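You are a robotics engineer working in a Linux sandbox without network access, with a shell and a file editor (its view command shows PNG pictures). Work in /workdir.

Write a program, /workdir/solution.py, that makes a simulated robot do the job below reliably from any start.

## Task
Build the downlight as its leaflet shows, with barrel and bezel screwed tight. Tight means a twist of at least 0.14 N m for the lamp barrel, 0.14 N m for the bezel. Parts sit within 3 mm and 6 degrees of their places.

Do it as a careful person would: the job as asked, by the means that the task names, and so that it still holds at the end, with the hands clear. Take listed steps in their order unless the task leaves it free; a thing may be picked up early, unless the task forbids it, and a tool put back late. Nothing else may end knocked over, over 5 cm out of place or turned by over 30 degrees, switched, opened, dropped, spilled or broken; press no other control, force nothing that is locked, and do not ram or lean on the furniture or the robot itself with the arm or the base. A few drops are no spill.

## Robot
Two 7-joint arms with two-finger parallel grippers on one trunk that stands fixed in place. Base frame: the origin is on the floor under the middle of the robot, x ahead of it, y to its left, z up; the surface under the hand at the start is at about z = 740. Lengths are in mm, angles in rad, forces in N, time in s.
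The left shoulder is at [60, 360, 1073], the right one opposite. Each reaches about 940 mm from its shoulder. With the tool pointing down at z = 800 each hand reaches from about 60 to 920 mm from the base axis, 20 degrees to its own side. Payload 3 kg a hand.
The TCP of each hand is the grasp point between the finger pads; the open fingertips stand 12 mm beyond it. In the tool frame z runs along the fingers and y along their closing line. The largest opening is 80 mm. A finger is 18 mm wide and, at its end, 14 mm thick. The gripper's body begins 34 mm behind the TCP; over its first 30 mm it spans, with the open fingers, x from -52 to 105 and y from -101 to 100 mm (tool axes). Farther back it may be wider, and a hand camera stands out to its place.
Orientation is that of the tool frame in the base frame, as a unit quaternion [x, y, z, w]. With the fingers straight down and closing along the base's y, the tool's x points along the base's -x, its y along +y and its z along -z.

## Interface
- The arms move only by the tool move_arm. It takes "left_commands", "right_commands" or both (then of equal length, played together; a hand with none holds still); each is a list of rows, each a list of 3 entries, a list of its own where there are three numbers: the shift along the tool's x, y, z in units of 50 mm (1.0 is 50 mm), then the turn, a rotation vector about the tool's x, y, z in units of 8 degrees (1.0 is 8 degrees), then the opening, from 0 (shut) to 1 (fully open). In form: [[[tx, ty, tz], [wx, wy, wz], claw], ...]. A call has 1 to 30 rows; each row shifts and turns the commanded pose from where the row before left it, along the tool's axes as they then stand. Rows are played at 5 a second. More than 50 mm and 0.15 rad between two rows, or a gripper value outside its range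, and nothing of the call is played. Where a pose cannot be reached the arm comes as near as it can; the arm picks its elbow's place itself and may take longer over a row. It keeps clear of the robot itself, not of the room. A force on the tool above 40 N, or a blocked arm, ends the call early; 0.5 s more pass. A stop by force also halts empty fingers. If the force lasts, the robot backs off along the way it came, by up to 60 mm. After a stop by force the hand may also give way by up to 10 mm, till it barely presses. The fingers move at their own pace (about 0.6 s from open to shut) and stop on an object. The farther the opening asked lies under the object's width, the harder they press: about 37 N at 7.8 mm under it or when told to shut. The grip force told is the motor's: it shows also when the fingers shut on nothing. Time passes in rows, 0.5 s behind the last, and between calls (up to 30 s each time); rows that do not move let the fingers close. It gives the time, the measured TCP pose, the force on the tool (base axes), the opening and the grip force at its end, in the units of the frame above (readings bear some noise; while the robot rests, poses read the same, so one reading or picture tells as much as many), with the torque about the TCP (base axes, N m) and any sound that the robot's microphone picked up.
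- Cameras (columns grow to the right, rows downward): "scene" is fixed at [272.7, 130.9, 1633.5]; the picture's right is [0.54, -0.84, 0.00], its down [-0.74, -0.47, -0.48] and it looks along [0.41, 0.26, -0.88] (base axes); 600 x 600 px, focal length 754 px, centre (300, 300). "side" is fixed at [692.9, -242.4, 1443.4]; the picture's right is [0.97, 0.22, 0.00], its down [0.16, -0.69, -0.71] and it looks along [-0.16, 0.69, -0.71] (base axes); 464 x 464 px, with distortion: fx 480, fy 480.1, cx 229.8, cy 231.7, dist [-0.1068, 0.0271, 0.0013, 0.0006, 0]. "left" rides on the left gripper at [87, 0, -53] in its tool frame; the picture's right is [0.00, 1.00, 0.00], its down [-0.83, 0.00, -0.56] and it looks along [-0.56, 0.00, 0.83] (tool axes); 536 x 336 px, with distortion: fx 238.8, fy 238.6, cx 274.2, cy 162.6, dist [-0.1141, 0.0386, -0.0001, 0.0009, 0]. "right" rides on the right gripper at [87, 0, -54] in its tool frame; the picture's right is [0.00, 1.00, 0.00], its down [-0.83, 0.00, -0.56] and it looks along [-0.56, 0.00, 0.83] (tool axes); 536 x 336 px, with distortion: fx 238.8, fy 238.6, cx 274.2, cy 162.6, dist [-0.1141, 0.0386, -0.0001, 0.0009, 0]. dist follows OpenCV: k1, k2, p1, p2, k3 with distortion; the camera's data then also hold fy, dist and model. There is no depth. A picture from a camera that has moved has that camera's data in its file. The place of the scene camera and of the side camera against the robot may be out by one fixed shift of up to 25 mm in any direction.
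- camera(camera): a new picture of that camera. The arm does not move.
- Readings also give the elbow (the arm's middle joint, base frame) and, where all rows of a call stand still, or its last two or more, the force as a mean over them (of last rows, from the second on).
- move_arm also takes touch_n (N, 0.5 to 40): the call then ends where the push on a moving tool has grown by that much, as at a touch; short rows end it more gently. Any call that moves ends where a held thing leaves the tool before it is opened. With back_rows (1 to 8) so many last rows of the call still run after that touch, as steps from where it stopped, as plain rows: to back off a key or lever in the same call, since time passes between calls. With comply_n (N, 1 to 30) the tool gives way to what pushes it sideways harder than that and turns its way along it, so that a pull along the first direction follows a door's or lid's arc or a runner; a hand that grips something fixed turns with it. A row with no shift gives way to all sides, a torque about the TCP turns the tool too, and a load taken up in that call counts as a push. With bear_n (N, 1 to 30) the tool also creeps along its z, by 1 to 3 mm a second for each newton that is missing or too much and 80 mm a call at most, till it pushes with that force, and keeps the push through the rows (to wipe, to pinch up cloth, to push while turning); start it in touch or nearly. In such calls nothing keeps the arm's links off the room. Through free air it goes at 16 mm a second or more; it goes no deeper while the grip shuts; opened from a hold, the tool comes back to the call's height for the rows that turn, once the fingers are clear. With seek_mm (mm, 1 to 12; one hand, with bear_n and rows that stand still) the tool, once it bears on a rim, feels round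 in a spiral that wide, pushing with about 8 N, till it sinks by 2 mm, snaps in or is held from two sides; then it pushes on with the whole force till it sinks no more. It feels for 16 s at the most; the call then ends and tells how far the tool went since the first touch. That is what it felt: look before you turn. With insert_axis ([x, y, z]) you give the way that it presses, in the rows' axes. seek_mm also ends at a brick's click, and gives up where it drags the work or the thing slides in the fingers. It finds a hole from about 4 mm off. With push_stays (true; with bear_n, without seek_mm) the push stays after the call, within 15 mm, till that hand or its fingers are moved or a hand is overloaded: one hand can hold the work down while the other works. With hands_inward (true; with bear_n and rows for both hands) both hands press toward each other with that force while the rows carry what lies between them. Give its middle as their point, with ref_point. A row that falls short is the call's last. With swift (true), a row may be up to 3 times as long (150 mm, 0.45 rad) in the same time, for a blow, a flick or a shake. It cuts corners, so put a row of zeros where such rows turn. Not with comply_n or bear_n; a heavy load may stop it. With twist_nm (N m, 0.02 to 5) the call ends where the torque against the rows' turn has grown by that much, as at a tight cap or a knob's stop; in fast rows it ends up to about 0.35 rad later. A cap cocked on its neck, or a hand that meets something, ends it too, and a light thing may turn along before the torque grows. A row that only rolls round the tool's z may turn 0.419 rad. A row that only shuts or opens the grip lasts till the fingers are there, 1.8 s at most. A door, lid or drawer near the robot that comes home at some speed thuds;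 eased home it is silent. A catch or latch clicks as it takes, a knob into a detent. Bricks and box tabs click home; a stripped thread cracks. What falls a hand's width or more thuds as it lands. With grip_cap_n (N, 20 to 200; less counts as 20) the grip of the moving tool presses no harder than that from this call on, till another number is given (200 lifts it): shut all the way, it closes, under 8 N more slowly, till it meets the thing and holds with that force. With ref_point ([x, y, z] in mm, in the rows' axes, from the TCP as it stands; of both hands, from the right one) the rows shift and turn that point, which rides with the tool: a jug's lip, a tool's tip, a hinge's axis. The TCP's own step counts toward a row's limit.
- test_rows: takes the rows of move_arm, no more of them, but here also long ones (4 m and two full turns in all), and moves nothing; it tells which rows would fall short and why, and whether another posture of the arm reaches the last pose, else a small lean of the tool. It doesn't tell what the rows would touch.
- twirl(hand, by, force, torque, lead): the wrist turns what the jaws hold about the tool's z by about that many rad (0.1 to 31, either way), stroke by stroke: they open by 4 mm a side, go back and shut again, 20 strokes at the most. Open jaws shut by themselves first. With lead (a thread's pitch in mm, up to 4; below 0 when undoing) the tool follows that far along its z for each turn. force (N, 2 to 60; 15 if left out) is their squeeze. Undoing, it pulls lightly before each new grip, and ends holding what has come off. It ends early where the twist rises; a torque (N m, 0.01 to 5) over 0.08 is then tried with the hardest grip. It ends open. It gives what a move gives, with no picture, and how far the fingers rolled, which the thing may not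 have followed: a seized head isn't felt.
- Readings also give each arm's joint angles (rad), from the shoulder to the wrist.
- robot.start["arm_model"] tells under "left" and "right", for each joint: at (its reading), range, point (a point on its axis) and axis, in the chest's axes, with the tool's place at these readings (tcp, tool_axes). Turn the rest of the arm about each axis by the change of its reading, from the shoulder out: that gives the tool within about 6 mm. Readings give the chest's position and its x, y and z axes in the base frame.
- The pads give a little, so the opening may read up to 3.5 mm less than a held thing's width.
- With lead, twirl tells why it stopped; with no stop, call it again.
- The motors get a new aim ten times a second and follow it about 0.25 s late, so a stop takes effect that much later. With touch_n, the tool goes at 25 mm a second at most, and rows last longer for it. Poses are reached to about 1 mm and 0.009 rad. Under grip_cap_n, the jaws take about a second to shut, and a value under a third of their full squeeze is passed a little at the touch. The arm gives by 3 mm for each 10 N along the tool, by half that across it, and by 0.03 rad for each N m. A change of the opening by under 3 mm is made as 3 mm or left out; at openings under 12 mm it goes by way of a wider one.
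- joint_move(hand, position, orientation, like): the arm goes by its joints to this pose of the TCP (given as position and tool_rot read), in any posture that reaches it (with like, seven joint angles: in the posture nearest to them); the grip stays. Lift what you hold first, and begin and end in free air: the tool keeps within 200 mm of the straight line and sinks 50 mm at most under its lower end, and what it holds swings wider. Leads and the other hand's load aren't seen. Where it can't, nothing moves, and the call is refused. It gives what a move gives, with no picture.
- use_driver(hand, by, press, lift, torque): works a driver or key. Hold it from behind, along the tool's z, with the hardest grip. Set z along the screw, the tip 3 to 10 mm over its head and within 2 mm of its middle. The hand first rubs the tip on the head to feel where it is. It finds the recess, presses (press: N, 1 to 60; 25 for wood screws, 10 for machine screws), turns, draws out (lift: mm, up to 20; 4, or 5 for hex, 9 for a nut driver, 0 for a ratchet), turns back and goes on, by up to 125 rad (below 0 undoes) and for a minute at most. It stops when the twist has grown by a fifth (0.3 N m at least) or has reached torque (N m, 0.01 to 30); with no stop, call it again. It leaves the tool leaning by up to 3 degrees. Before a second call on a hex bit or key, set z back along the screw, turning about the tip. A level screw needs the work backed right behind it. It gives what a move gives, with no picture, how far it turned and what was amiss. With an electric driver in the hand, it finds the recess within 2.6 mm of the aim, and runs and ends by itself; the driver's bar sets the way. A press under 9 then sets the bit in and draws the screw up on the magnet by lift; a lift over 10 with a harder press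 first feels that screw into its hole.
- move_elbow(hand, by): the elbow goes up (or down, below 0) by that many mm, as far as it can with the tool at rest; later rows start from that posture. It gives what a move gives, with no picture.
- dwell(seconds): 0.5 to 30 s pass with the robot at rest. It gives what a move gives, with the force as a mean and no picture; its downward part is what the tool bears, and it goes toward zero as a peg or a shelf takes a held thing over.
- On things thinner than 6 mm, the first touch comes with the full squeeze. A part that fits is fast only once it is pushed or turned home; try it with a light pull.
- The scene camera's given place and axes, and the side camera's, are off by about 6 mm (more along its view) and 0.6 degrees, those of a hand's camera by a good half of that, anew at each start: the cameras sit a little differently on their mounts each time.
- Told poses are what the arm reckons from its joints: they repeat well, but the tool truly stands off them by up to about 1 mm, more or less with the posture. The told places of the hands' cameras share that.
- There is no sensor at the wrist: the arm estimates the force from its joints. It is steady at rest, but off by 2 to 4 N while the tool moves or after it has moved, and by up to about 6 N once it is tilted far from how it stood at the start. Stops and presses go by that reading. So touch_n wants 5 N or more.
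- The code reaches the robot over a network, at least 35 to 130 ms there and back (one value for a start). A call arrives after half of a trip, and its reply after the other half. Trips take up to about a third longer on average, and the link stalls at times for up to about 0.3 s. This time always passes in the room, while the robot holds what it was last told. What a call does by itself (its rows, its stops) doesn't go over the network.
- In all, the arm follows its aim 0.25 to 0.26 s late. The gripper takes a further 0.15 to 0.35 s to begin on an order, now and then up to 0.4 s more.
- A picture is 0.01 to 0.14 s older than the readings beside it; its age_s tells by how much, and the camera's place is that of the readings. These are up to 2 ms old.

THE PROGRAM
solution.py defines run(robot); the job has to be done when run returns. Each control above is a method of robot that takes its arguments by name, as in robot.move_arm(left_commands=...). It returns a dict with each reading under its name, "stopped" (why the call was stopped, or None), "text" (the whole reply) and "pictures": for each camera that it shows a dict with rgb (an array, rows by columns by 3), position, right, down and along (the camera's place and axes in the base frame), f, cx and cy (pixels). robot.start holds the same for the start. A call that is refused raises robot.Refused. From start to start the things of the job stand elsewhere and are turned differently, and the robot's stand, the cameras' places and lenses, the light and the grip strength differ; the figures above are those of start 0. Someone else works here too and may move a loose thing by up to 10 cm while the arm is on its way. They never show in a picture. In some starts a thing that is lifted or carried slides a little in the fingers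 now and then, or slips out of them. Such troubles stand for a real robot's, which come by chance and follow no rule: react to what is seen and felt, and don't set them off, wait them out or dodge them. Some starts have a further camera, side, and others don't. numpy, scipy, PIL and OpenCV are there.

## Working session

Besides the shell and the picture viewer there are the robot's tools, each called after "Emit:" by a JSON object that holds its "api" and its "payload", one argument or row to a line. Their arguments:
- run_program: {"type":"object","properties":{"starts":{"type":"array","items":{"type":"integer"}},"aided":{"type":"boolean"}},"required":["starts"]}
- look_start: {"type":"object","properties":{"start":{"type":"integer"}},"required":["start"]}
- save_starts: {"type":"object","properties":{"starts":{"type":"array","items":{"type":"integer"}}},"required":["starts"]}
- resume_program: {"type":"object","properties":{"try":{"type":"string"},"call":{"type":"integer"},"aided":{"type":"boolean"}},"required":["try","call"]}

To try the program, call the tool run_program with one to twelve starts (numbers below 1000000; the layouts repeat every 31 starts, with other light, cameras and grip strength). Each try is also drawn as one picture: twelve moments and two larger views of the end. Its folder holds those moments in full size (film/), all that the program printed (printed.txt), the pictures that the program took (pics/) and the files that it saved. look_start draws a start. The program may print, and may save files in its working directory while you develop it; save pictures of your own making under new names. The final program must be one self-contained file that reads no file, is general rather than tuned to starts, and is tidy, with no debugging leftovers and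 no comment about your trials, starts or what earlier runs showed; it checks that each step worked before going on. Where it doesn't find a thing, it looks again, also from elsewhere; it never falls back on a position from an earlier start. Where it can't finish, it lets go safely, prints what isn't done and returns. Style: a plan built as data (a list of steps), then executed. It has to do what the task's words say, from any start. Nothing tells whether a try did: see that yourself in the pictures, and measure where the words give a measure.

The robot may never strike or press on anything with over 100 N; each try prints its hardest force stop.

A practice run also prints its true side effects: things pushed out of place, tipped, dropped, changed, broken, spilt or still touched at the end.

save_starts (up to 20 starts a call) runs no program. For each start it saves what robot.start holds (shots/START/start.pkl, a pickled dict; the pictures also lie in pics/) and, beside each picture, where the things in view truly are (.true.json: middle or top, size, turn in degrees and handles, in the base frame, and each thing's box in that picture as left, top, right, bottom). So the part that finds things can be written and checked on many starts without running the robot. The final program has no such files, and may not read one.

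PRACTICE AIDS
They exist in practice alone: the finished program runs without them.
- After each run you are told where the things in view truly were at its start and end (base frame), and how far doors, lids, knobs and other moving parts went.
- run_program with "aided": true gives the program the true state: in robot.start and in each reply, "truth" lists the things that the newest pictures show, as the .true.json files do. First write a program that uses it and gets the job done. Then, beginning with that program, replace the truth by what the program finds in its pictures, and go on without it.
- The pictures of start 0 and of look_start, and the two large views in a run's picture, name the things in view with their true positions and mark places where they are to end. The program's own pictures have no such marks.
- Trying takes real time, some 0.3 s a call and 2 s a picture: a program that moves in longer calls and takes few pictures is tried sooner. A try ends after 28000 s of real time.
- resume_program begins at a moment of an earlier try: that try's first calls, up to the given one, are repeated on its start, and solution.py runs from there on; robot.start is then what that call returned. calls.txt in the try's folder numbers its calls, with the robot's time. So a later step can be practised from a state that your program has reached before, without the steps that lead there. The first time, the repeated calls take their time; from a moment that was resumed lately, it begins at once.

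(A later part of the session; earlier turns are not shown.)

Emit:
{"api": "run_program", "payload": {
  "starts": [182,183,184,185,186,187,188,189,190,191,192,193]
}}

```text
start 182: the program ran to its end; ended at 819 s after 748 calls; force stops 0; side effects: none; picture: runs/085_start182/film.png
truly, at the start (base frame, mm): heat sink middle [552.0, 110.0, 763.0], turned -23.0 degrees; led module middle [708.0, 274.0, 744.0], turned -147.0 degrees; spring clip middle [644.0, 402.0, 754.0], turned -111.0 degrees; spring clip middle [672.0, 473.0, 754.0], turned 69.0 degrees; reflector middle [711.0, 125.0, 750.0], turned 31.0 degrees; frosted lens middle [519.0, 458.0, 746.0], turned -24.0 degrees; lamp barrel middle [631.0, 292.0, 757.0], turned 12.0 degrees; bezel middle [505.0, 205.0, 750.0], turned -57.0 degrees; blue plug middle [438.0, -22.0, 746.0], turned 90.0 degrees; red plug middle [490.0, -22.0, 746.0], turned 90.0 degrees; green plug middle [542.0, -22.0, 746.0], turned 90.0 degrees; yellow plug middle [594.0, -22.0, 746.0], turned 90.0 degrees; clip holder middle [658.0, 438.0, 748.0], turned -111.0 degrees
truly, at the end (base frame, mm): heat sink middle [603.0, 140.0, 763.0], turned 164.0 degrees; led module middle [603.0, 140.0, 784.0], turned -18.0 degrees; spring clip middle [558.0, 153.0, 762.0], turned 164.0 degrees; spring clip middle [647.0, 127.0, 762.0], turned -16.0 degrees; reflector middle [603.0, 140.0, 800.0], turned -54.0 degrees; frosted lens middle [603.0, 139.0, 813.0], turned -109.0 degrees; lamp barrel middle [603.0, 140.0, 789.0], turned 147.0 degrees; bezel middle [603.0, 140.0, 811.0], turned -144.0 degrees; yellow plug middle [594.0, -22.0, 746.0], turned 90.0 degrees; green plug middle [542.0, -22.0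, 746.0], turned 90.0 degrees; red plug middle [490.0, -22.0, 746.0], turned 90.0 degrees; blue plug middle [438.0, -22.0, 746.0], turned 90.0 degrees; downlight leaflet middle [904.0, 251.0, 873.0], turned -84.0 degrees; clip holder middle [658.0, 438.0, 748.0], turned -111.0 degrees; brown mailer left inner wall middle [543.0, -577.0, 741.0], turned to 0.0 degrees (shut 90.0, open 0.0)
truly, parts that move: brown mailer left inner wall turns from 90 (shut) to 0 (open) degrees: 0 at the start, 0 to 0 on the way, 0 at the end
Step 1: look the table over.
Step 2: calibrate the hand's camera.
Step 3: give the heat sink room.
Step 4: put the first clip in.
Step 5: put the second clip in.
Step 6: set the LED module on its pins.
Step 7: set the barrel on.
Step 8: screw the barrel tight.
  Twist of 0.17 N m under a push of 25 N.
  Twist of 0.21 N m under a push of 27 N.
Step 9: put the reflector in.
Step 10: lay the lens on.
Step 11: set the bezel on.
Step 12: screw the bezel tight.
  Twist of 0.25 N m under a push of 25 N.
The downlight is built.

start 183: the program ran to its end; ended at 828 s after 770 calls; force stops 0; side effects: none; picture: runs/085_start183/film.png
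truly, at the start (base frame, mm): heat sink middle [613.0, 220.0, 763.0], turned 21.0 degrees; led module middle [810.0, 358.0, 744.0], turned -138.0 degrees; spring clip middle [685.0, 297.0, 754.0], turned -84.0 degrees; spring clip middle [677.0, 374.0, 754.0], turned 96.0 degrees; reflector middle [535.0, 99.0, 750.0], turned 124.0 degrees; frosted lens middle [532.0, 322.0, 746.0], turned -52.0 degrees; lamp barrel middle [601.0, 422.0, 757.0], turned 37.0 degrees; bezel middle [720.0, 181.0, 750.0], turned 135.0 degrees; red plug middle [590.0, -22.0, 746.0], turned 90.0 degrees; blue plug middle [538.0, -22.0, 746.0], turned 90.0 degrees; green plug middle [642.0, -22.0, 746.0], turned 90.0 degrees; yellow plug middle [694.0, -22.0, 746.0], turned 90.0 degrees; clip holder middle [681.0, 336.0, 748.0], turned -84.0 degrees
truly, at the end (base frame, mm): heat sink middle [605.0, 197.0, 763.0], turned 128.0 degrees; led module middle [605.0, 196.0, 784.0], turned -53.0 degrees; spring clip middle [577.0, 233.0, 762.0], turned 128.0 degrees; spring clip middle [634.0, 160.0, 762.0], turned -52.0 degrees; reflector middle [605.0, 197.0, 800.0], turned -17.0 degrees; frosted lens middle [605.0, 198.0, 813.0], turned 168.0 degrees; lamp barrel middle [605.0, 197.0, 789.0], turned 75.0 degrees; bezel middle [605.0, 197.0, 811.0], turned -6.0 degrees; clip holder middle [681.0, 336.0, 748.0], turned -84.0 degrees; red plug middle [590.0, -22.0, 746.0], turned 90.0 degrees; green plug middle [642.0, -22.0, 746.0], turned 90.0 degrees; blue plug middle [538.0, -22.0, 746.0], turned 90.0 degrees; yellow plug middle [694.0, -22.0, 746.0], turned 90.0 degrees; downlight leaflet middle [1008.0, 302.0, 873.0], turned -101.0 degrees
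Step 1: look the table over.
Step 2: calibrate the hand's camera.
Step 3: give the heat sink room.
Step 4: put the first clip in.
Step 5: put the second clip in.
Step 6: set the LED module on its pins.
  Looking again: the LED module is not between the fingers.
Step 7: set the barrel on.
Step 8: screw the barrel tight.
  Twist of 0.17 N m under a push of 25 N.
  Twist of 0.15 N m under a push of 27 N.
  Twist of 0.27 N m under a push of 29 N.
Step 9: put the reflector in.
Step 10: lay the lens on.
Step 11: set the bezel on.
Step 12: screw the bezel tight.
  Twist of 0.20 N m under a push of 25 N.
The downlight is built.

start 184: the program ran to its end; ended at 781 s after 697 calls; force stops 0; side effects: none; picture: runs/085_start184/film.png
truly, at the start (base frame, mm): heat sink middle [699.0, 374.0, 763.0], turned -85.0 degrees; led module middle [751.0, 139.0, 744.0], turned 98.0 degrees; spring clip middle [785.0, 346.0, 754.0], turned -87.0 degrees; spring clip middle [782.0, 422.0, 754.0], turned 93.0 degrees; reflector middle [588.0, 343.0, 750.0], turned -137.0 degrees; frosted lens middle [764.0, 235.0, 746.0], turned -83.0 degrees; lamp barrel middle [557.0, 237.0, 757.0], turned 118.0 degrees; bezel middle [648.0, 474.0, 750.0], turned 122.0 degrees; blue plug middle [538.0, -22.0, 746.0], turned 90.0 degrees; red plug middle [590.0, -22.0, 746.0], turned 90.0 degrees; green plug middle [642.0, -22.0, 746.0], turned 90.0 degrees; yellow plug middle [694.0, -22.0, 746.0], turned 90.0 degrees
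truly, at the end (base frame, mm): heat sink middle [708.0, 320.0, 763.0], turned 35.0 degrees; led module middle [708.0, 320.0, 784.0], turned -147.0 degrees; spring clip middle [670.0, 294.0, 762.0], turned -145.0 degrees; spring clip middle [746.0, 347.0, 762.0], turned 35.0 degrees; reflector middle [708.0, 320.0, 800.0], turned 84.0 degrees; frosted lens middle [707.0, 320.0, 813.0], turned 139.0 degrees; lamp barrel middle [708.0, 320.0, 789.0], turned -117.0 degrees; bezel middle [708.0, 320.0, 811.0], turned -18.0 degrees; clip holder middle [784.0, 384.0, 748.0], turned -87.0 degrees; downlight leaflet middle [981.0, 243.0, 873.0], turned -97.0 degrees; yellow plug middle [694.0, -22.0, 746.0], turned 90.0 degrees; green plug middle [642.0, -22.0, 746.0], turned 90.0 degrees; red plug middle [590.0, -22.0, 746.0], turned 90.0 degrees; blue plug middle [538.0, -22.0, 746.0], turned 90.0 degrees
Step 1: look the table over.
Step 2: calibrate the hand's camera.
Step 3: give the heat sink room.
Step 4: put the first clip in.
Step 5: put the second clip in.
Step 6: set the LED module on its pins.
Step 7: set the barrel on.
Step 8: screw the barrel tight.
  Twist of 0.20 N m under a push of 25 N.
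Step 9: put the reflector in.
Step 10: lay the lens on.
Step 11: set the bezel on.
Step 12: screw the bezel tight.
  Twist of 0.30 N m under a push of 25 N.
The downlight is built.

start 185: the program ran to its end; ended at 1012 s after 898 calls; force stops 0; side effects: none; picture: runs/085_start185/film.png
truly, at the start (base frame, mm): heat sink middle [509.0, 160.0, 763.0], turned -104.0 degrees; led module middle [674.0, 197.0, 744.0], turned -75.0 degrees; spring clip middle [752.0, 274.0, 754.0], turned -99.0 degrees; spring clip middle [764.0, 350.0, 754.0], turned 81.0 degrees; reflector middle [660.0, 96.0, 750.0], turned 74.0 degrees; frosted lens middle [566.0, 307.0, 746.0], turned -63.0 degrees; lamp barrel middle [501.0, 445.0, 757.0], turned -85.0 degrees; bezel middle [716.0, 479.0, 750.0], turned -158.0 degrees; blue plug middle [488.0, 28.0, 746.0], turned 90.0 degrees; red plug middle [540.0, 28.0, 746.0], turned 90.0 degrees; green plug middle [592.0, 28.0, 746.0], turned 90.0 degrees; yellow plug middle [644.0, 28.0, 746.0], turned 90.0 degrees
truly, at the end (base frame, mm): heat sink middle [552.0, 177.0, 763.0], turned 57.0 degrees; led module middle [552.0, 177.0, 784.0], turned 56.0 degrees; spring clip middle [577.0, 216.0, 762.0], turned 57.0 degrees; spring clip middle [526.0, 138.0, 762.0], turned -123.0 degrees; reflector middle [552.0, 177.0, 800.0], turned -65.0 degrees; frosted lens middle [551.0, 177.0, 813.0], turned 156.0 degrees; lamp barrel middle [552.0, 177.0, 789.0], turned 34.0 degrees; bezel middle [552.0, 177.0, 811.0], turned 62.0 degrees; red plug middle [540.0, 28.0, 746.0], turned 90.0 degrees; green plug middle [592.0, 28.0, 746.0], turned 90.0 degrees; blue plug middle [488.0, 28.0, 746.0], turned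 90.0 degrees; yellow plug middle [644.0, 28.0, 746.0], turned 90.0 degrees; clip holder middle [758.0, 309.0, 748.0], turned -99.0 degrees; downlight leaflet middle [925.0, 343.0, 873.0], turned -94.0 degrees; brown mailer left inner wall middle [593.0, -527.0, 741.0], turned to 0.0 degrees (shut 90.0, open 0.0)
truly, parts that move: brown mailer left inner wall turns from 90 (shut) to 0 (open) degrees: 0 at the start, 0 to 0 on the way, 0 at the end
Step 1: look the table over.
Step 2: calibrate the hand's camera.
Step 3: give the heat sink room.
Step 4: put the first clip in.
Step 5: put the second clip in.
  Looking again: the second clip does not go on as it is held.
Step 6: set the LED module on its pins.
Step 7: set the barrel on.
Step 8: screw the barrel tight.
  Twist of 0.32 N m under a push of 25 N.
Step 9: put the reflector in.
Step 10: lay the lens on.
Step 11: set the bezel on.
Step 12: screw the bezel tight.
  Twist of 0.19 N m under a push of 25 N.
The downlight is built.

start 186: the program ran to its end; ended at 1117 s after 1012 calls; force stops 0; side effects: none; picture: runs/085_start186/film.png
truly, at the start (base frame, mm): heat sink middle [665.0, 472.0, 763.0], turned 162.0 degrees; led module middle [472.0, 288.0, 744.0], turned 71.0 degrees; spring clip middle [653.0, 325.0, 754.0], turned -87.0 degrees; spring clip middle [649.0, 401.0, 754.0], turned 93.0 degrees; reflector middle [666.0, 232.0, 750.0], turned 140.0 degrees; frosted lens middle [566.0, 97.0, 746.0], turned -16.0 degrees; lamp barrel middle [508.0, 489.0, 757.0], turned 157.0 degrees; bezel middle [575.0, 291.0, 750.0], turned 90.0 degrees; yellow plug middle [544.0, -22.0, 746.0], turned 90.0 degrees; green plug middle [492.0, -22.0, 746.0], turned 90.0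 degrees; red plug middle [440.0, -22.0, 746.0], turned 90.0 degrees; blue plug middle [388.0, -22.0, 746.0], turned 90.0 degrees; downlight leaflet middle [832.0, 264.0, 873.0], turned -91.0 degrees; wiring chart middle [907.0, -215.0, 933.0], turned -90.0 degrees
truly, at the end (base frame, mm): heat sink middle [427.0, 361.0, 763.0], turned -134.0 degrees; led module middle [427.0, 361.0, 784.0], turned -135.0 degrees; spring clip middle [459.0, 395.0, 762.0], turned 46.0 degrees; spring clip middle [395.0, 328.0, 762.0], turned -134.0 degrees; reflector middle [427.0, 362.0, 800.0], turned 39.0 degrees; frosted lens middle [427.0, 362.0, 813.0], turned -113.0 degrees; lamp barrel middle [427.0, 361.0, 789.0], turned 14.0 degrees; bezel middle [427.0, 361.0, 811.0], turned -4.0 degrees; clip holder middle [651.0, 363.0, 748.0], turned -87.0 degrees; downlight leaflet middle [832.0, 264.0, 873.0], turned -91.0 degrees; brown mailer left inner wall middle [493.0, -577.0, 741.0], turned to 0.0 degrees (shut 90.0, open 0.0); socket lid middle [672.0, -555.0, 794.0], turned to -0.0 degrees (shut 0.0, open 115.0); red plug middle [440.0, -22.0, 746.0], turned 90.0 degrees; blue plug middle [388.0, -22.0, 746.0], turned 90.0 degrees; green plug middle [492.0, -22.0, 746.0], turned 90.0 degrees
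truly, parts that move: brown mailer left inner wall turns from 90 (shut) to 0 (open) degrees: 0 at the start, 0 to 0 on the way, 0 at the end; socket lid turns from 0 (shut) to 115 (open) degrees: -0 at the start, -0 to -0 on the way, -0 at the end
Step 1: look the table over.
Step 2: calibrate the hand's camera.
Step 3: give the heat sink room.
Step 4: put the first clip in.
Step 5: put the second clip in.
Step 6: set the LED module on its pins.
Step 7: set the barrel on.
  Looking again: the barrel slips out of the fingers.
  Looking again: the barrel slips out of the fingers.
Step 8: screw the barrel tight.
  Twist of 0.23 N m under a push of 25 N.
Step 9: put the reflector in.
Step 10: lay the lens on.
Step 11: set the bezel on.
Step 12: screw the bezel tight.
  Twist of 0.19 N m under a push of 25 N.
The downlight is built.

start 187: the program ran to its end; ended at 1123 s after 1013 calls; force stops 0; side effects: none; picture: runs/085_start187/film.png
truly, at the start (base frame, mm): heat sink middle [562.0, 192.0, 763.0], turned -54.0 degrees; led module middle [585.0, 308.0, 744.0], turned -151.0 degrees; spring clip middle [750.0, 498.0, 754.0], turned -63.0 degrees; spring clip middle [715.0, 567.0, 754.0], turned 117.0 degrees; reflector middle [519.0, 330.0, 750.0], turned 87.0 degrees; frosted lens middle [775.0, 351.0, 746.0], turned -76.0 degrees; lamp barrel middle [634.0, 445.0, 757.0], turned -132.0 degrees; bezel middle [782.0, 256.0, 750.0], turned -163.0 degrees; blue plug middle [538.0, 78.0, 746.0], turned 90.0 degrees; red plug middle [590.0, 78.0, 746.0], turned 90.0 degrees; green plug middle [642.0, 78.0, 746.0], turned 90.0 degrees; yellow plug middle [694.0, 78.0, 746.0], turned 90.0 degrees
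truly, at the end (base frame, mm): heat sink middle [694.0, 273.0, 763.0], turned -100.0 degrees; led module middle [694.0, 273.0, 784.0], turned -102.0 degrees; spring clip middle [702.0, 319.0, 762.0], turned 80.0 degrees; spring clip middle [687.0, 227.0, 762.0], turned -100.0 degrees; reflector middle [694.0, 273.0, 800.0], turned -143.0 degrees; frosted lens middle [693.0, 273.0, 813.0], turned 54.0 degrees; lamp barrel middle [694.0, 273.0, 789.0], turned -137.0 degrees; bezel middle [694.0, 273.0, 811.0], turned -31.0 degrees; yellow plug middle [694.0, 78.0, 746.0], turned 90.0 degrees; green plug middle [642.0, 78.0, 746.0], turned 90.0 degrees; red plug middle [590.0, 78.0, 746.0], turned 90.0 degrees; clip holder middle [732.0, 533.0, 748.0], turned -63.0 degrees; blue plug middle [538.0, 78.0, 746.0], turned 90.0 degrees; downlight leaflet middle [1006.0, 375.0, 873.0], turned -83.0 degrees; brown mailer left inner wall middle [643.0, -477.0, 741.0], turned to 0.0 degrees (shut 90.0, open 0.0); brown mailer left front ear middle [556.0, -566.0, 741.0], turned to -0.0 degrees (shut 90.0, open 0.0)
truly, parts that move: brown mailer left inner wall turns from 90 (shut) to 0 (open) degrees: 0 at the start, 0 to 0 on the way, 0 at the end; brown mailer left wall top turns from 90 (shut) to 0 (open) degrees: 0 at the start, 0 to 0 on the way, 0 at the end; brown mailer left front ear turns from 90 (shut) to 0 (open) degrees: -0 at the start, -0 to -0 on the way, -0 at the end
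Step 1: look the table over.
Step 2: calibrate the hand's camera.
  Looking again: the heat sink is not where it was.
Step 3: give the heat sink room.
Step 4: put the first clip in.
Step 5: put the second clip in.
  Looking again: the second clip slips out of the fingers.
Step 6: set the LED module on its pins.
Step 7: set the barrel on.
Step 8: screw the barrel tight.
  Twist of 0.14 N m under a push of 25 N.
  Twist of 0.18 N m under a push of 27 N.
Step 9: put the reflector in.
Step 10: lay the lens on.
Step 11: set the bezel on.
  Looking again: the bezel slips out of the fingers.
Step 12: screw the bezel tight.
  Twist of 0.16 N m under a push of 25 N.
  Twist of 0.17 N m under a push of 27 N.
  Twist of 0.28 N m under a push of 29 N.
The downlight is built.

start 188: the program ran to its end; ended at 815 s after 761 calls; force stops 0; side effects: none; picture: runs/085_start188/film.png
truly, at the start (base frame, mm): heat sink middle [635.0, 306.0, 763.0], turned -150.0 degrees; led module middle [641.0, 227.0, 744.0], turned 75.0 degrees; spring clip middle [778.0, 339.0, 754.0], turned -57.0 degrees; spring clip middle [737.0, 404.0, 754.0], turned 123.0 degrees; reflector middle [607.0, 58.0, 750.0], turned 119.0 degrees; frosted lens middle [735.0, 174.0, 746.0], turned -84.0 degrees; lamp barrel middle [492.0, 272.0, 757.0], turned 101.0 degrees; bezel middle [708.0, 76.0, 750.0], turned 153.0 degrees; red plug middle [540.0, -22.0, 746.0], turned 90.0 degrees; blue plug middle [488.0, -22.0, 746.0], turned 90.0 degrees; green plug middle [592.0, -22.0, 746.0], turned 90.0 degrees; yellow plug middle [644.0, -22.0, 746.0], turned 90.0 degrees; clip holder middle [758.0, 371.0, 748.0], turned -57.0 degrees
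truly, at the end (base frame, mm): heat sink middle [629.0, 320.0, 763.0], turned -28.0 degrees; led module middle [629.0, 320.0, 784.0], turned 151.0 degrees; spring clip middle [670.0, 298.0, 762.0], turned -28.0 degrees; spring clip middle [588.0, 342.0, 762.0], turned 152.0 degrees; reflector middle [629.0, 320.0, 800.0], turned -22.0 degrees; frosted lens middle [629.0, 319.0, 813.0], turned 135.0 degrees; lamp barrel middle [629.0, 320.0, 789.0], turned -138.0 degrees; bezel middle [629.0, 320.0, 811.0], turned 12.0 degrees; clip holder middle [758.0, 372.0, 748.0], turned -58.0 degrees; downlight leaflet middle [960.0, 278.0, 873.0], turned -89.0 degrees; yellow plug middle [644.0, -22.0, 746.0], turned 90.0 degrees; green plug middle [592.0, -22.0, 746.0], turned 90.0 degrees; red plug middle [540.0, -22.0, 746.0], turned 90.0 degrees; blue plug middle [488.0, -22.0, 746.0], turned 90.0 degrees
Step 1: look the table over.
Step 2: calibrate the hand's camera.
Step 3: give the heat sink room.
Step 4: put the first clip in.
Step 5: put the second clip in.
Step 6: set the LED module on its pins.
Step 7: set the barrel on.
Step 8: screw the barrel tight.
  Twist of 0.29 N m under a push of 25 N.
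Step 9: put the reflector in.
Step 10: lay the lens on.
Step 11: set the bezel on.
Step 12: screw the bezel tight.
  Twist of 0.12 N m under a push of 25 N.
  Twist of 0.21 N m under a push of 27 N.
The downlight is built.

start 189: the program ran to its end; ended at 903 s after 809 calls; force stops 0; side effects: none; picture: runs/085_start189/film.png
truly, at the start (base frame, mm): heat sink middle [501.0, 361.0, 763.0], turned 11.0 degrees; led module middle [419.0, 363.0, 744.0], turned 168.0 degrees; spring clip middle [597.0, 288.0, 754.0], turned -87.0 degrees; spring clip middle [593.0, 365.0, 754.0], turned 93.0 degrees; reflector middle [450.0, 197.0, 750.0], turned -122.0 degrees; frosted lens middle [470.0, 515.0, 746.0], turned 8.0 degrees; lamp barrel middle [601.0, 479.0, 757.0], turned 57.0 degrees; bezel middle [698.0, 318.0, 750.0], turned -75.0 degrees; blue plug middle [438.0, 28.0, 746.0], turned 90.0 degrees; red plug middle [490.0, 28.0, 746.0], turned 90.0 degrees; green plug middle [542.0, 28.0, 746.0], turned 90.0 degrees; yellow plug middle [594.0, 28.0, 746.0], turned 90.0 degrees; clip holder middle [595.0, 327.0, 748.0], turned -87.0 degrees
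truly, at the end (base frame, mm): heat sink middle [514.0, 302.0, 763.0], turned -154.0 degrees; led module middle [513.0, 301.0, 784.0], turned -155.0 degrees; spring clip middle [472.0, 282.0, 762.0], turned -154.0 degrees; spring clip middle [555.0, 322.0, 762.0], turned 26.0 degrees; reflector middle [513.0, 302.0, 800.0], turned 85.0 degrees; frosted lens middle [513.0, 301.0, 813.0], turned -146.0 degrees; lamp barrel middle [514.0, 302.0, 789.0], turned 173.0 degrees; bezel middle [514.0, 302.0, 811.0], turned -93.0 degrees; clip holder middle [596.0, 327.0, 748.0], turned -87.0 degrees; green plug middle [542.0, 28.0, 746.0], turned 90.0 degrees; red plug middle [490.0, 28.0, 746.0], turned 90.0 degrees; yellow plug middle [594.0, 28.0, 746.0], turned 90.0 degrees; blue plug middle [438.0, 28.0, 746.0], turned 90.0 degrees; downlight leaflet middle [926.0, 335.0, 873.0], turned -74.0 degrees; brown mailer left inner wall middle [543.0, -527.0, 741.0], turned to 0.0 degrees (shut 90.0, open 0.0); brown mailer left wall top middle [543.0, -564.0, 741.0], turned to 0.0 degrees (shut 90.0, open 0.0)
truly, parts that move: brown mailer left inner wall turns from 90 (shut) to 0 (open) degrees: 0 at the start, 0 to 0 on the way, 0 at the end; socket lid turns from 0 (shut) to 115 (open) degrees: -0 at the start, -0 to -0 on the way, -0 at the end; brown mailer left wall top turns from 90 (shut) to 0 (open) degrees: 0 at the start, 0 to 0 on the way, 0 at the end
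Step 1: look the table over.
Step 2: calibrate the hand's camera.
Step 3: give the heat sink room.
Step 4: put the first clip in.
Step 5: put the second clip in.
Step 6: set the LED module on its pins.
Step 7: set the barrel on.
Step 8: screw the barrel tight.
  Twist of 0.27 N m under a push of 25 N.
Step 9: put the reflector in.
Step 10: lay the lens on.
Step 11: set the bezel on.
  Looking again: the bezel slips out of the fingers.
Step 12: screw the bezel tight.
  Twist of 0.24 N m under a push of 25 N.
The downlight is built.

start 190: the program ran to its end; ended at 831 s after 783 calls; force stops 0; side effects: none; picture: runs/085_start190/film.png
truly, at the start (base frame, mm): heat sink middle [341.0, 242.0, 763.0], turned 131.0 degrees; led module middle [527.0, 622.0, 744.0], turned 165.0 degrees; spring clip middle [537.0, 477.0, 754.0], turned -90.0 degrees; spring clip middle [537.0, 554.0, 754.0], turned 90.0 degrees; reflector middle [402.0, 557.0, 750.0], turned 74.0 degrees; frosted lens middle [619.0, 511.0, 746.0], turned 30.0 degrees; lamp barrel middle [587.0, 281.0, 757.0], turned -70.0 degrees; bezel middle [424.0, 391.0, 750.0], turned -156.0 degrees; yellow plug middle [494.0, 128.0, 746.0], turned 90.0 degrees; green plug middle [442.0, 128.0, 746.0], turned 90.0 degrees; red plug middle [390.0, 128.0, 746.0], turned 90.0 degrees; clip holder middle [537.0, 515.0, 748.0], turned -90.0 degrees; blue plug middle [338.0, 128.0, 746.0], turned 90.0 degrees; wiring chart middle [857.0, -65.0, 933.0], turned -90.0 degrees
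truly, at the end (base frame, mm): heat sink middle [524.0, 305.0, 763.0], turned 149.0 degrees; led module middle [524.0, 305.0, 784.0], turned 149.0 degrees; spring clip middle [484.0, 328.0, 762.0], turned 149.0 degrees; spring clip middle [564.0, 281.0, 762.0], turned -31.0 degrees; reflector middle [524.0, 305.0, 800.0], turned -129.0 degrees; frosted lens middle [524.0, 305.0, 813.0], turned -174.0 degrees; lamp barrel middle [524.0, 305.0, 789.0], turned -11.0 degrees; bezel middle [524.0, 305.0, 811.0], turned -1.0 degrees; yellow plug middle [494.0, 128.0, 746.0], turned 90.0 degrees; clip holder middle [537.0, 516.0, 748.0], turned -90.0 degrees; green plug middle [442.0, 128.0, 746.0], turned 90.0 degrees; red plug middle [390.0, 128.0, 746.0], turned 90.0 degrees; downlight leaflet middle [803.0, 432.0, 873.0], turned -90.0 degrees; blue plug middle [338.0, 128.0, 746.0], turned 90.0 degrees; socket lid middle [622.0, -405.0, 794.0], turned to -0.0 degrees (shut 0.0, open 115.0); brown mailer left inner wall middle [443.0, -427.0, 741.0], turned to 0.0 degrees (shut 90.0, open 0.0)
truly, parts that move: socket lid turns from 0 (shut) to 115 (open) degrees: -0 at the start, -0 to -0 on the way, -0 at the end; brown mailer left inner wall turns from 90 (shut) to 0 (open) degrees: 0 at the start, 0 to 0 on the way, 0 at the end
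Step 1: look the table over.
Step 2: calibrate the hand's camera.
Step 3: give the heat sink room.
Step 4: put the first clip in.
Step 5: put the second clip in.
Step 6: set the LED module on its pins.
Step 7: set the barrel on.
Step 8: screw the barrel tight.
  Twist of 0.23 N m under a push of 25 N.
Step 9: put the reflector in.
Step 10: lay the lens on.
Step 11: set the bezel on.
Step 12: screw the bezel tight.
  Twist of 0.12 N m under a push of 25 N.
  Twist of 0.29 N m under a push of 27 N.
The downlight is built.

start 191: the program ran to its end; ended at 850 s after 770 calls; force stops 0; side effects: none; picture: runs/085_start191/film.png
truly, at the start (base frame, mm): heat sink middle [718.0, 216.0, 763.0], turned 11.0 degrees; led module middle [795.0, 222.0, 744.0], turned 16.0 degrees; spring clip middle [666.0, 288.0, 754.0], turned -103.0 degrees; spring clip middle [683.0, 362.0, 754.0], turned 77.0 degrees; reflector middle [549.0, 185.0, 750.0], turned -49.0 degrees; frosted lens middle [522.0, 345.0, 746.0], turned -11.0 degrees; lamp barrel middle [674.0, 138.0, 757.0], turned -15.0 degrees; bezel middle [768.0, 128.0, 750.0], turned 106.0 degrees; blue plug middle [538.0, -22.0, 746.0], turned 90.0 degrees; red plug middle [590.0, -22.0, 746.0], turned 90.0 degrees; green plug middle [642.0, -22.0, 746.0], turned 90.0 degrees; yellow plug middle [694.0, -22.0, 746.0], turned 90.0 degrees
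truly, at the end (base frame, mm): heat sink middle [772.0, 291.0, 763.0], turned -175.0 degrees; led module middle [771.0, 292.0, 784.0], turned -176.0 degrees; spring clip middle [818.0, 295.0, 762.0], turned 5.0 degrees; spring clip middle [725.0, 288.0, 762.0], turned -175.0 degrees; reflector middle [771.0, 291.0, 800.0], turned 170.0 degrees; frosted lens middle [771.0, 291.0, 813.0], turned -150.0 degrees; lamp barrel middle [772.0, 291.0, 789.0], turned 114.0 degrees; bezel middle [772.0, 291.0, 811.0], turned -36.0 degrees; clip holder middle [675.0, 325.0, 748.0], turned -103.0 degrees; downlight leaflet middle [1001.0, 243.0, 873.0], turned -96.0 degrees; yellow plug middle [694.0, -22.0, 746.0], turned 90.0 degrees; green plug middle [642.0, -22.0, 746.0], turned 90.0 degrees; red plug middle [590.0, -22.0, 746.0], turned 90.0 degrees; blue plug middle [538.0, -22.0, 746.0], turned 90.0 degrees
Step 1: look the table over.
Step 2: calibrate the hand's camera.
Step 3: give the heat sink room.
Step 4: put the first clip in.
Step 5: put the second clip in.
Step 6: set the LED module on its pins.
  Looking again: the LED module slips out of the fingers.
Step 7: set the barrel on.
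Step 8: screw the barrel tight.
  Twist of 0.23 N m under a push of 25 N.
Step 9: put the reflector in.
Step 10: lay the lens on.
Step 11: set the bezel on.
Step 12: screw the bezel tight.
  Twist of 0.11 N m under a push of 25 N.
  Twist of 0.24 N m under a push of 27 N.
The downlight is built.

start 192: the program ran to its end; ended at 1138 s after 1043 calls; force stops 0; side effects: none; picture: runs/085_start192/film.png
truly, at the start (base frame, mm): heat sink middle [659.0, 207.0, 763.0], turned 33.0 degrees; led module middle [583.0, 387.0, 744.0], turned -53.0 degrees; spring clip middle [807.0, 320.0, 754.0], turned -120.0 degrees; spring clip middle [845.0, 387.0, 754.0], turned 60.0 degrees; reflector middle [642.0, 67.0, 750.0], turned 177.0 degrees; frosted lens middle [835.0, 81.0, 746.0], turned -151.0 degrees; lamp barrel middle [707.0, 332.0, 757.0], turned -127.0 degrees; bezel middle [788.0, 164.0, 750.0], turned 170.0 degrees; blue plug middle [588.0, -22.0, 746.0], turned 90.0 degrees; red plug middle [640.0, -22.0, 746.0], turned 90.0 degrees; green plug middle [692.0, -22.0, 746.0], turned 90.0 degrees; yellow plug middle [744.0, -22.0, 746.0], turned 90.0 degrees
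truly, at the end (base frame, mm): heat sink middle [660.0, 207.0, 763.0], turned 164.0 degrees; led module middle [660.0, 206.0, 784.0], turned 163.0 degrees; spring clip middle [615.0, 219.0, 762.0], turned 164.0 degrees; spring clip middle [705.0, 194.0, 762.0], turned -16.0 degrees; reflector middle [660.0, 206.0, 800.0], turned 33.0 degrees; frosted lens middle [659.0, 207.0, 813.0], turned 152.0 degrees; lamp barrel middle [660.0, 207.0, 789.0], turned 3.0 degrees; bezel middle [660.0, 207.0, 811.0], turned 34.0 degrees; clip holder middle [826.0, 354.0, 748.0], turned -120.0 degrees; green plug middle [692.0, -22.0, 746.0], turned 90.0 degrees; red plug middle [640.0, -22.0, 746.0], turned 90.0 degrees; yellow plug middle [744.0, -22.0, 746.0], turned 90.0 degrees; blue plug middle [588.0, -22.0, 746.0], turned 90.0 degrees; downlight leaflet middle [1021.0, 229.0, 873.0], turned -91.0 degrees
Step 1: look the table over.
Step 2: calibrate the hand's camera.
Step 3: give the heat sink room.
Step 4: put the first clip in.
Step 5: put the second clip in.
Step 6: set the LED module on its pins.
Step 7: set the barrel on.
Step 8: screw the barrel tight.
  Twist of 0.21 N m under a push of 25 N.
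Step 9: put the reflector in.
Step 10: lay the lens on.
  Looking again: the lens slips out of the fingers.
Step 11: set the bezel on.
Step 12: screw the bezel tight.
  Twist of 0.15 N m under a push of 25 N.
  Twist of 0.24 N m under a push of 27 N.
The downlight is built.

start 193: the program ran to its end; ended at 789 s after 695 calls; force stops 0; side effects: none; picture: runs/085_start193/film.png
truly, at the start (base frame, mm): heat sink middle [511.0, 74.0, 763.0], turned 85.0 degrees; led module middle [783.0, 183.0, 744.0], turned 84.0 degrees; spring clip middle [746.0, 324.0, 754.0], turned -112.0 degrees; spring clip middle [775.0, 394.0, 754.0], turned 68.0 degrees; reflector middle [583.0, 156.0, 750.0], turned 93.0 degrees; frosted lens middle [774.0, 253.0, 746.0], turned -5.0 degrees; lamp barrel middle [616.0, 301.0, 757.0], turned -152.0 degrees; bezel middle [528.0, 442.0, 750.0], turned -101.0 degrees; green plug middle [592.0, -22.0, 746.0], turned 90.0 degrees; yellow plug middle [644.0, -22.0, 746.0], turned 90.0 degrees; red plug middle [540.0, -22.0, 746.0], turned 90.0 degrees; blue plug middle [488.0, -22.0, 746.0], turned 90.0 degrees; clip holder middle [761.0, 359.0, 748.0], turned -112.0 degrees
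truly, at the end (base frame, mm): heat sink middle [511.0, 240.0, 763.0], turned -89.0 degrees; led module middle [511.0, 240.0, 784.0], turned -90.0 degrees; spring clip middle [511.0, 286.0, 762.0], turned 91.0 degrees; spring clip middle [512.0, 193.0, 762.0], turned -89.0 degrees; reflector middle [511.0, 240.0, 800.0], turned 10.0 degrees; frosted lens middle [511.0, 241.0, 813.0], turned -90.0 degrees; lamp barrel middle [511.0, 240.0, 789.0], turned 30.0 degrees; bezel middle [511.0, 240.0, 811.0], turned 173.0 degrees; clip holder middle [761.0, 359.0, 748.0], turned -112.0 degrees; red plug middle [540.0, -22.0, 746.0], turned 90.0 degrees; blue plug middle [488.0, -22.0, 746.0], turned 90.0 degrees; green plug middle [592.0, -22.0, 746.0], turned 90.0 degrees; yellow plug middle [644.0, -22.0, 746.0], turned 90.0 degrees
Step 1: look the table over.
Step 2: calibrate the hand's camera.
Step 3: give the heat sink room.
Step 4: put the first clip in.
Step 5: put the second clip in.
Step 6: set the LED module on its pins.
  Looking again: the LED module is not where it was.
Step 7: set the barrel on.
Step 8: screw the barrel tight.
  Twist of 0.28 N m under a push of 25 N.
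Step 9: put the reflector in.
Step 10: lay the lens on.
Step 11: set the bezel on.
Step 12: screw the bezel tight.
  Twist of 0.31 N m under a push of 25 N.
The downlight is built.
```

View /workdir/runs/085_start187/film.png

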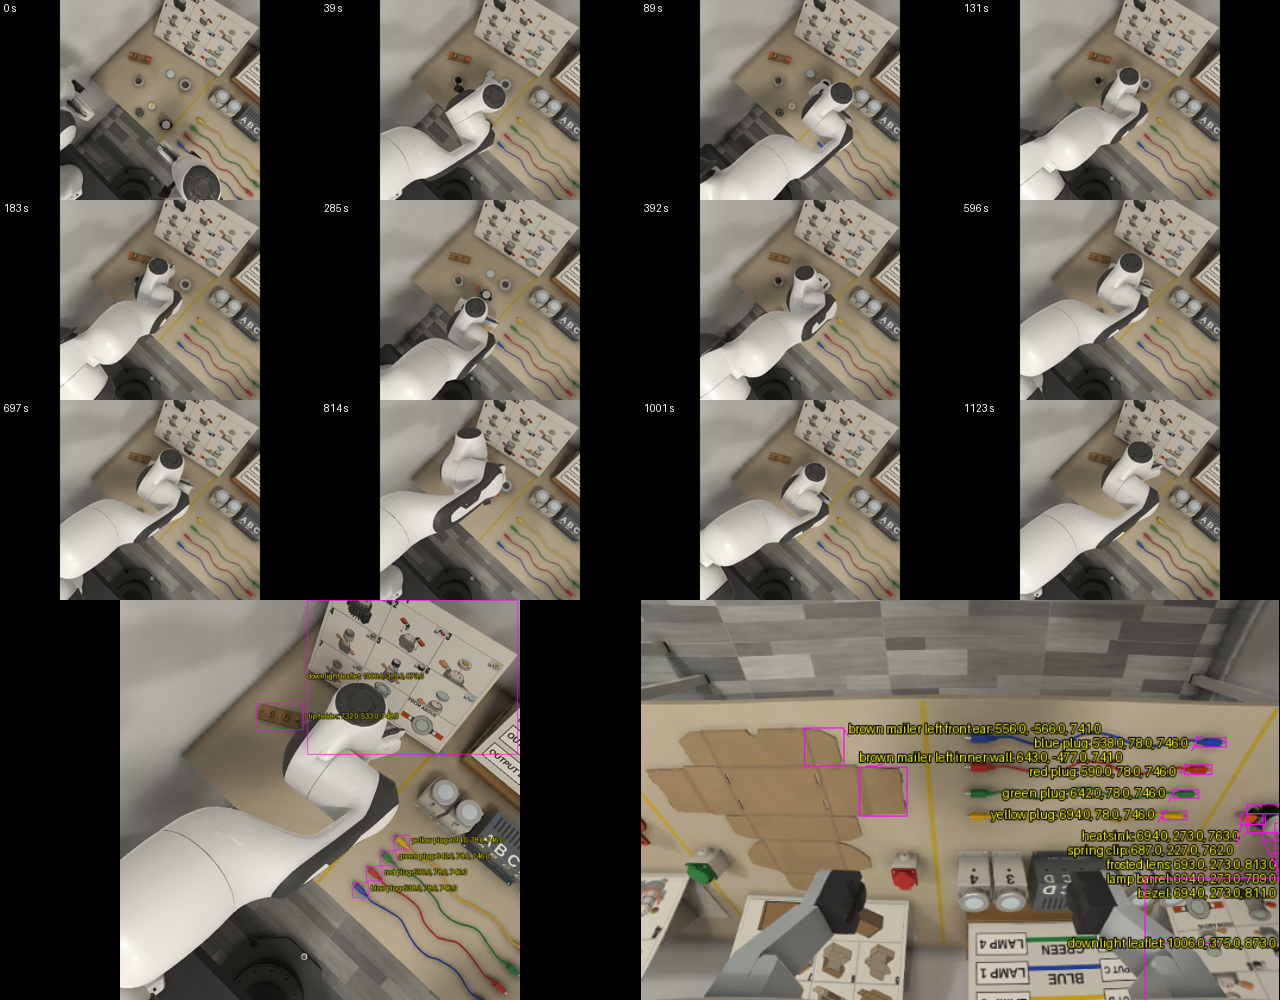

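```bash
cd /workdir && cmp solution.py final_085.py && grep -n "open(\|pickle\|truth\|DBG\|start [0-9]\|trial\|earlier" solution.py; grep -n "print(" solution.py; sed -n '/def shift_clip/,/def turn_over/p;/def lower/,/def let_go/p' solution.py
```

```text
816:        self.mount = np.zeros(6)   # shared by all views, so that calibrating corrects the earlier ones too
1271:                print(f"  Looking again: {trouble}.")
1416:        print(f"  Taking the {part.name} off the lamp.")
1543:        print(f"  Sliding the lamp off the {part.name}.")
1751:        print(f"  Centring the {fit.part.name}.")
1779:                print(f"  Twist of {torque - idle:.2f} N m under a push of {push} N.")
1806:        print(f"Step {number + 1}: {words}.")
1810:            print(f"Stopped: {trouble}. Not done: {'; '.join(step[0] for step in PLAN[number:])}.")
1813:        print("The downlight is built.")
    def shift_clip(self, fit):
        """Carries a clip to a free place, with a quarter turn if it needs one and there is room."""
        hand, place = self.hand, self.places[fit.part]
        roll = place.lie.roll
        height = 0 if place.settled() and place.lie is not LEVEL else place.top[2] - TABLE
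        if apart(place.top, self.lamp.top) < SINK.radius:
            height = SINK.top + TIP - 1
        by_ends = place.top + CLIP_MIDDLE * heading(place.yaw), max(LOWEST, height + 9), CLIP_LENGTH
        by_sides = place.top, max(LOWEST, height + 2), fit.width
        askew = by_ends[0], by_sides[1], CLIP_LENGTH - 4
        crosswise = both_ways(place.yaw + 90)
        legward = [yaw for yaw in crosswise if roll == 180 or abs(wrap(yaw - place.yaw - roll)) < 1]
        tipping = (*by_sides, both_ways(place.yaw)) if place.lie is ON_END else (*by_ends, legward)
        ways = [(*tipping, TIPPING[:1]), (*by_sides, both_ways(place.yaw), PITCHES),
                (*by_ends, crosswise, PITCHES), (*askew, YAWS[np.abs(wrap(YAWS - place.yaw, 180)) < 55], PITCHES)]
        if self.seize(fit.part, ways) == 0:
            self.lay_down(TIPPING[1], 0)
        else:
            self.lay_down(hand.pitch, place.yaw + (-90 if roll < 0 else 90) - hand.yaw)

    def turn_over(self, fit):
    def lower(self, target, depth):
        """Steps down through target till the hand is held up, and tells whether it is by a little past depth."""
        hand, held_up = self.hand, False
        hand.glide(target + 4 * UP, touch_n=8)
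        lag = hand.position - hand.aim
        for down in np.arange(target[2] - hand.aim[2] + 1.8, depth + 6.5, 1.2):
            hand.glide(target - down * UP - lag)
            held_up = hand.position[2] - target[2] + down > 1.2
            if held_up:
                break
        hand.glide(hand.position - lag + 0.3 * UP)
        return held_up

    def let_go(self, spare=12):
```

```bash
cd /workdir && cmp solution.py final_085.py && echo same && wc -l solution.py && python3 -m py_compile solution.py && echo compiled && grep -nE "truth|DBG|open\(|pickle|imwrite|\.save\(" solution.py | head; ls -t | head -20
```

```text
same
1814 solution.py
compiled
__pycache__
runs
src_v11
final_085.py
solution.py
reg_stray.py
cand.py
e6.py
v.png
j6d.py
reg_drum.pkl
e5.py
reg_bez.py
reg_place.py
e4.py
reg_drum.py
e3.py
e2.py
e1.py
j6c.py
```

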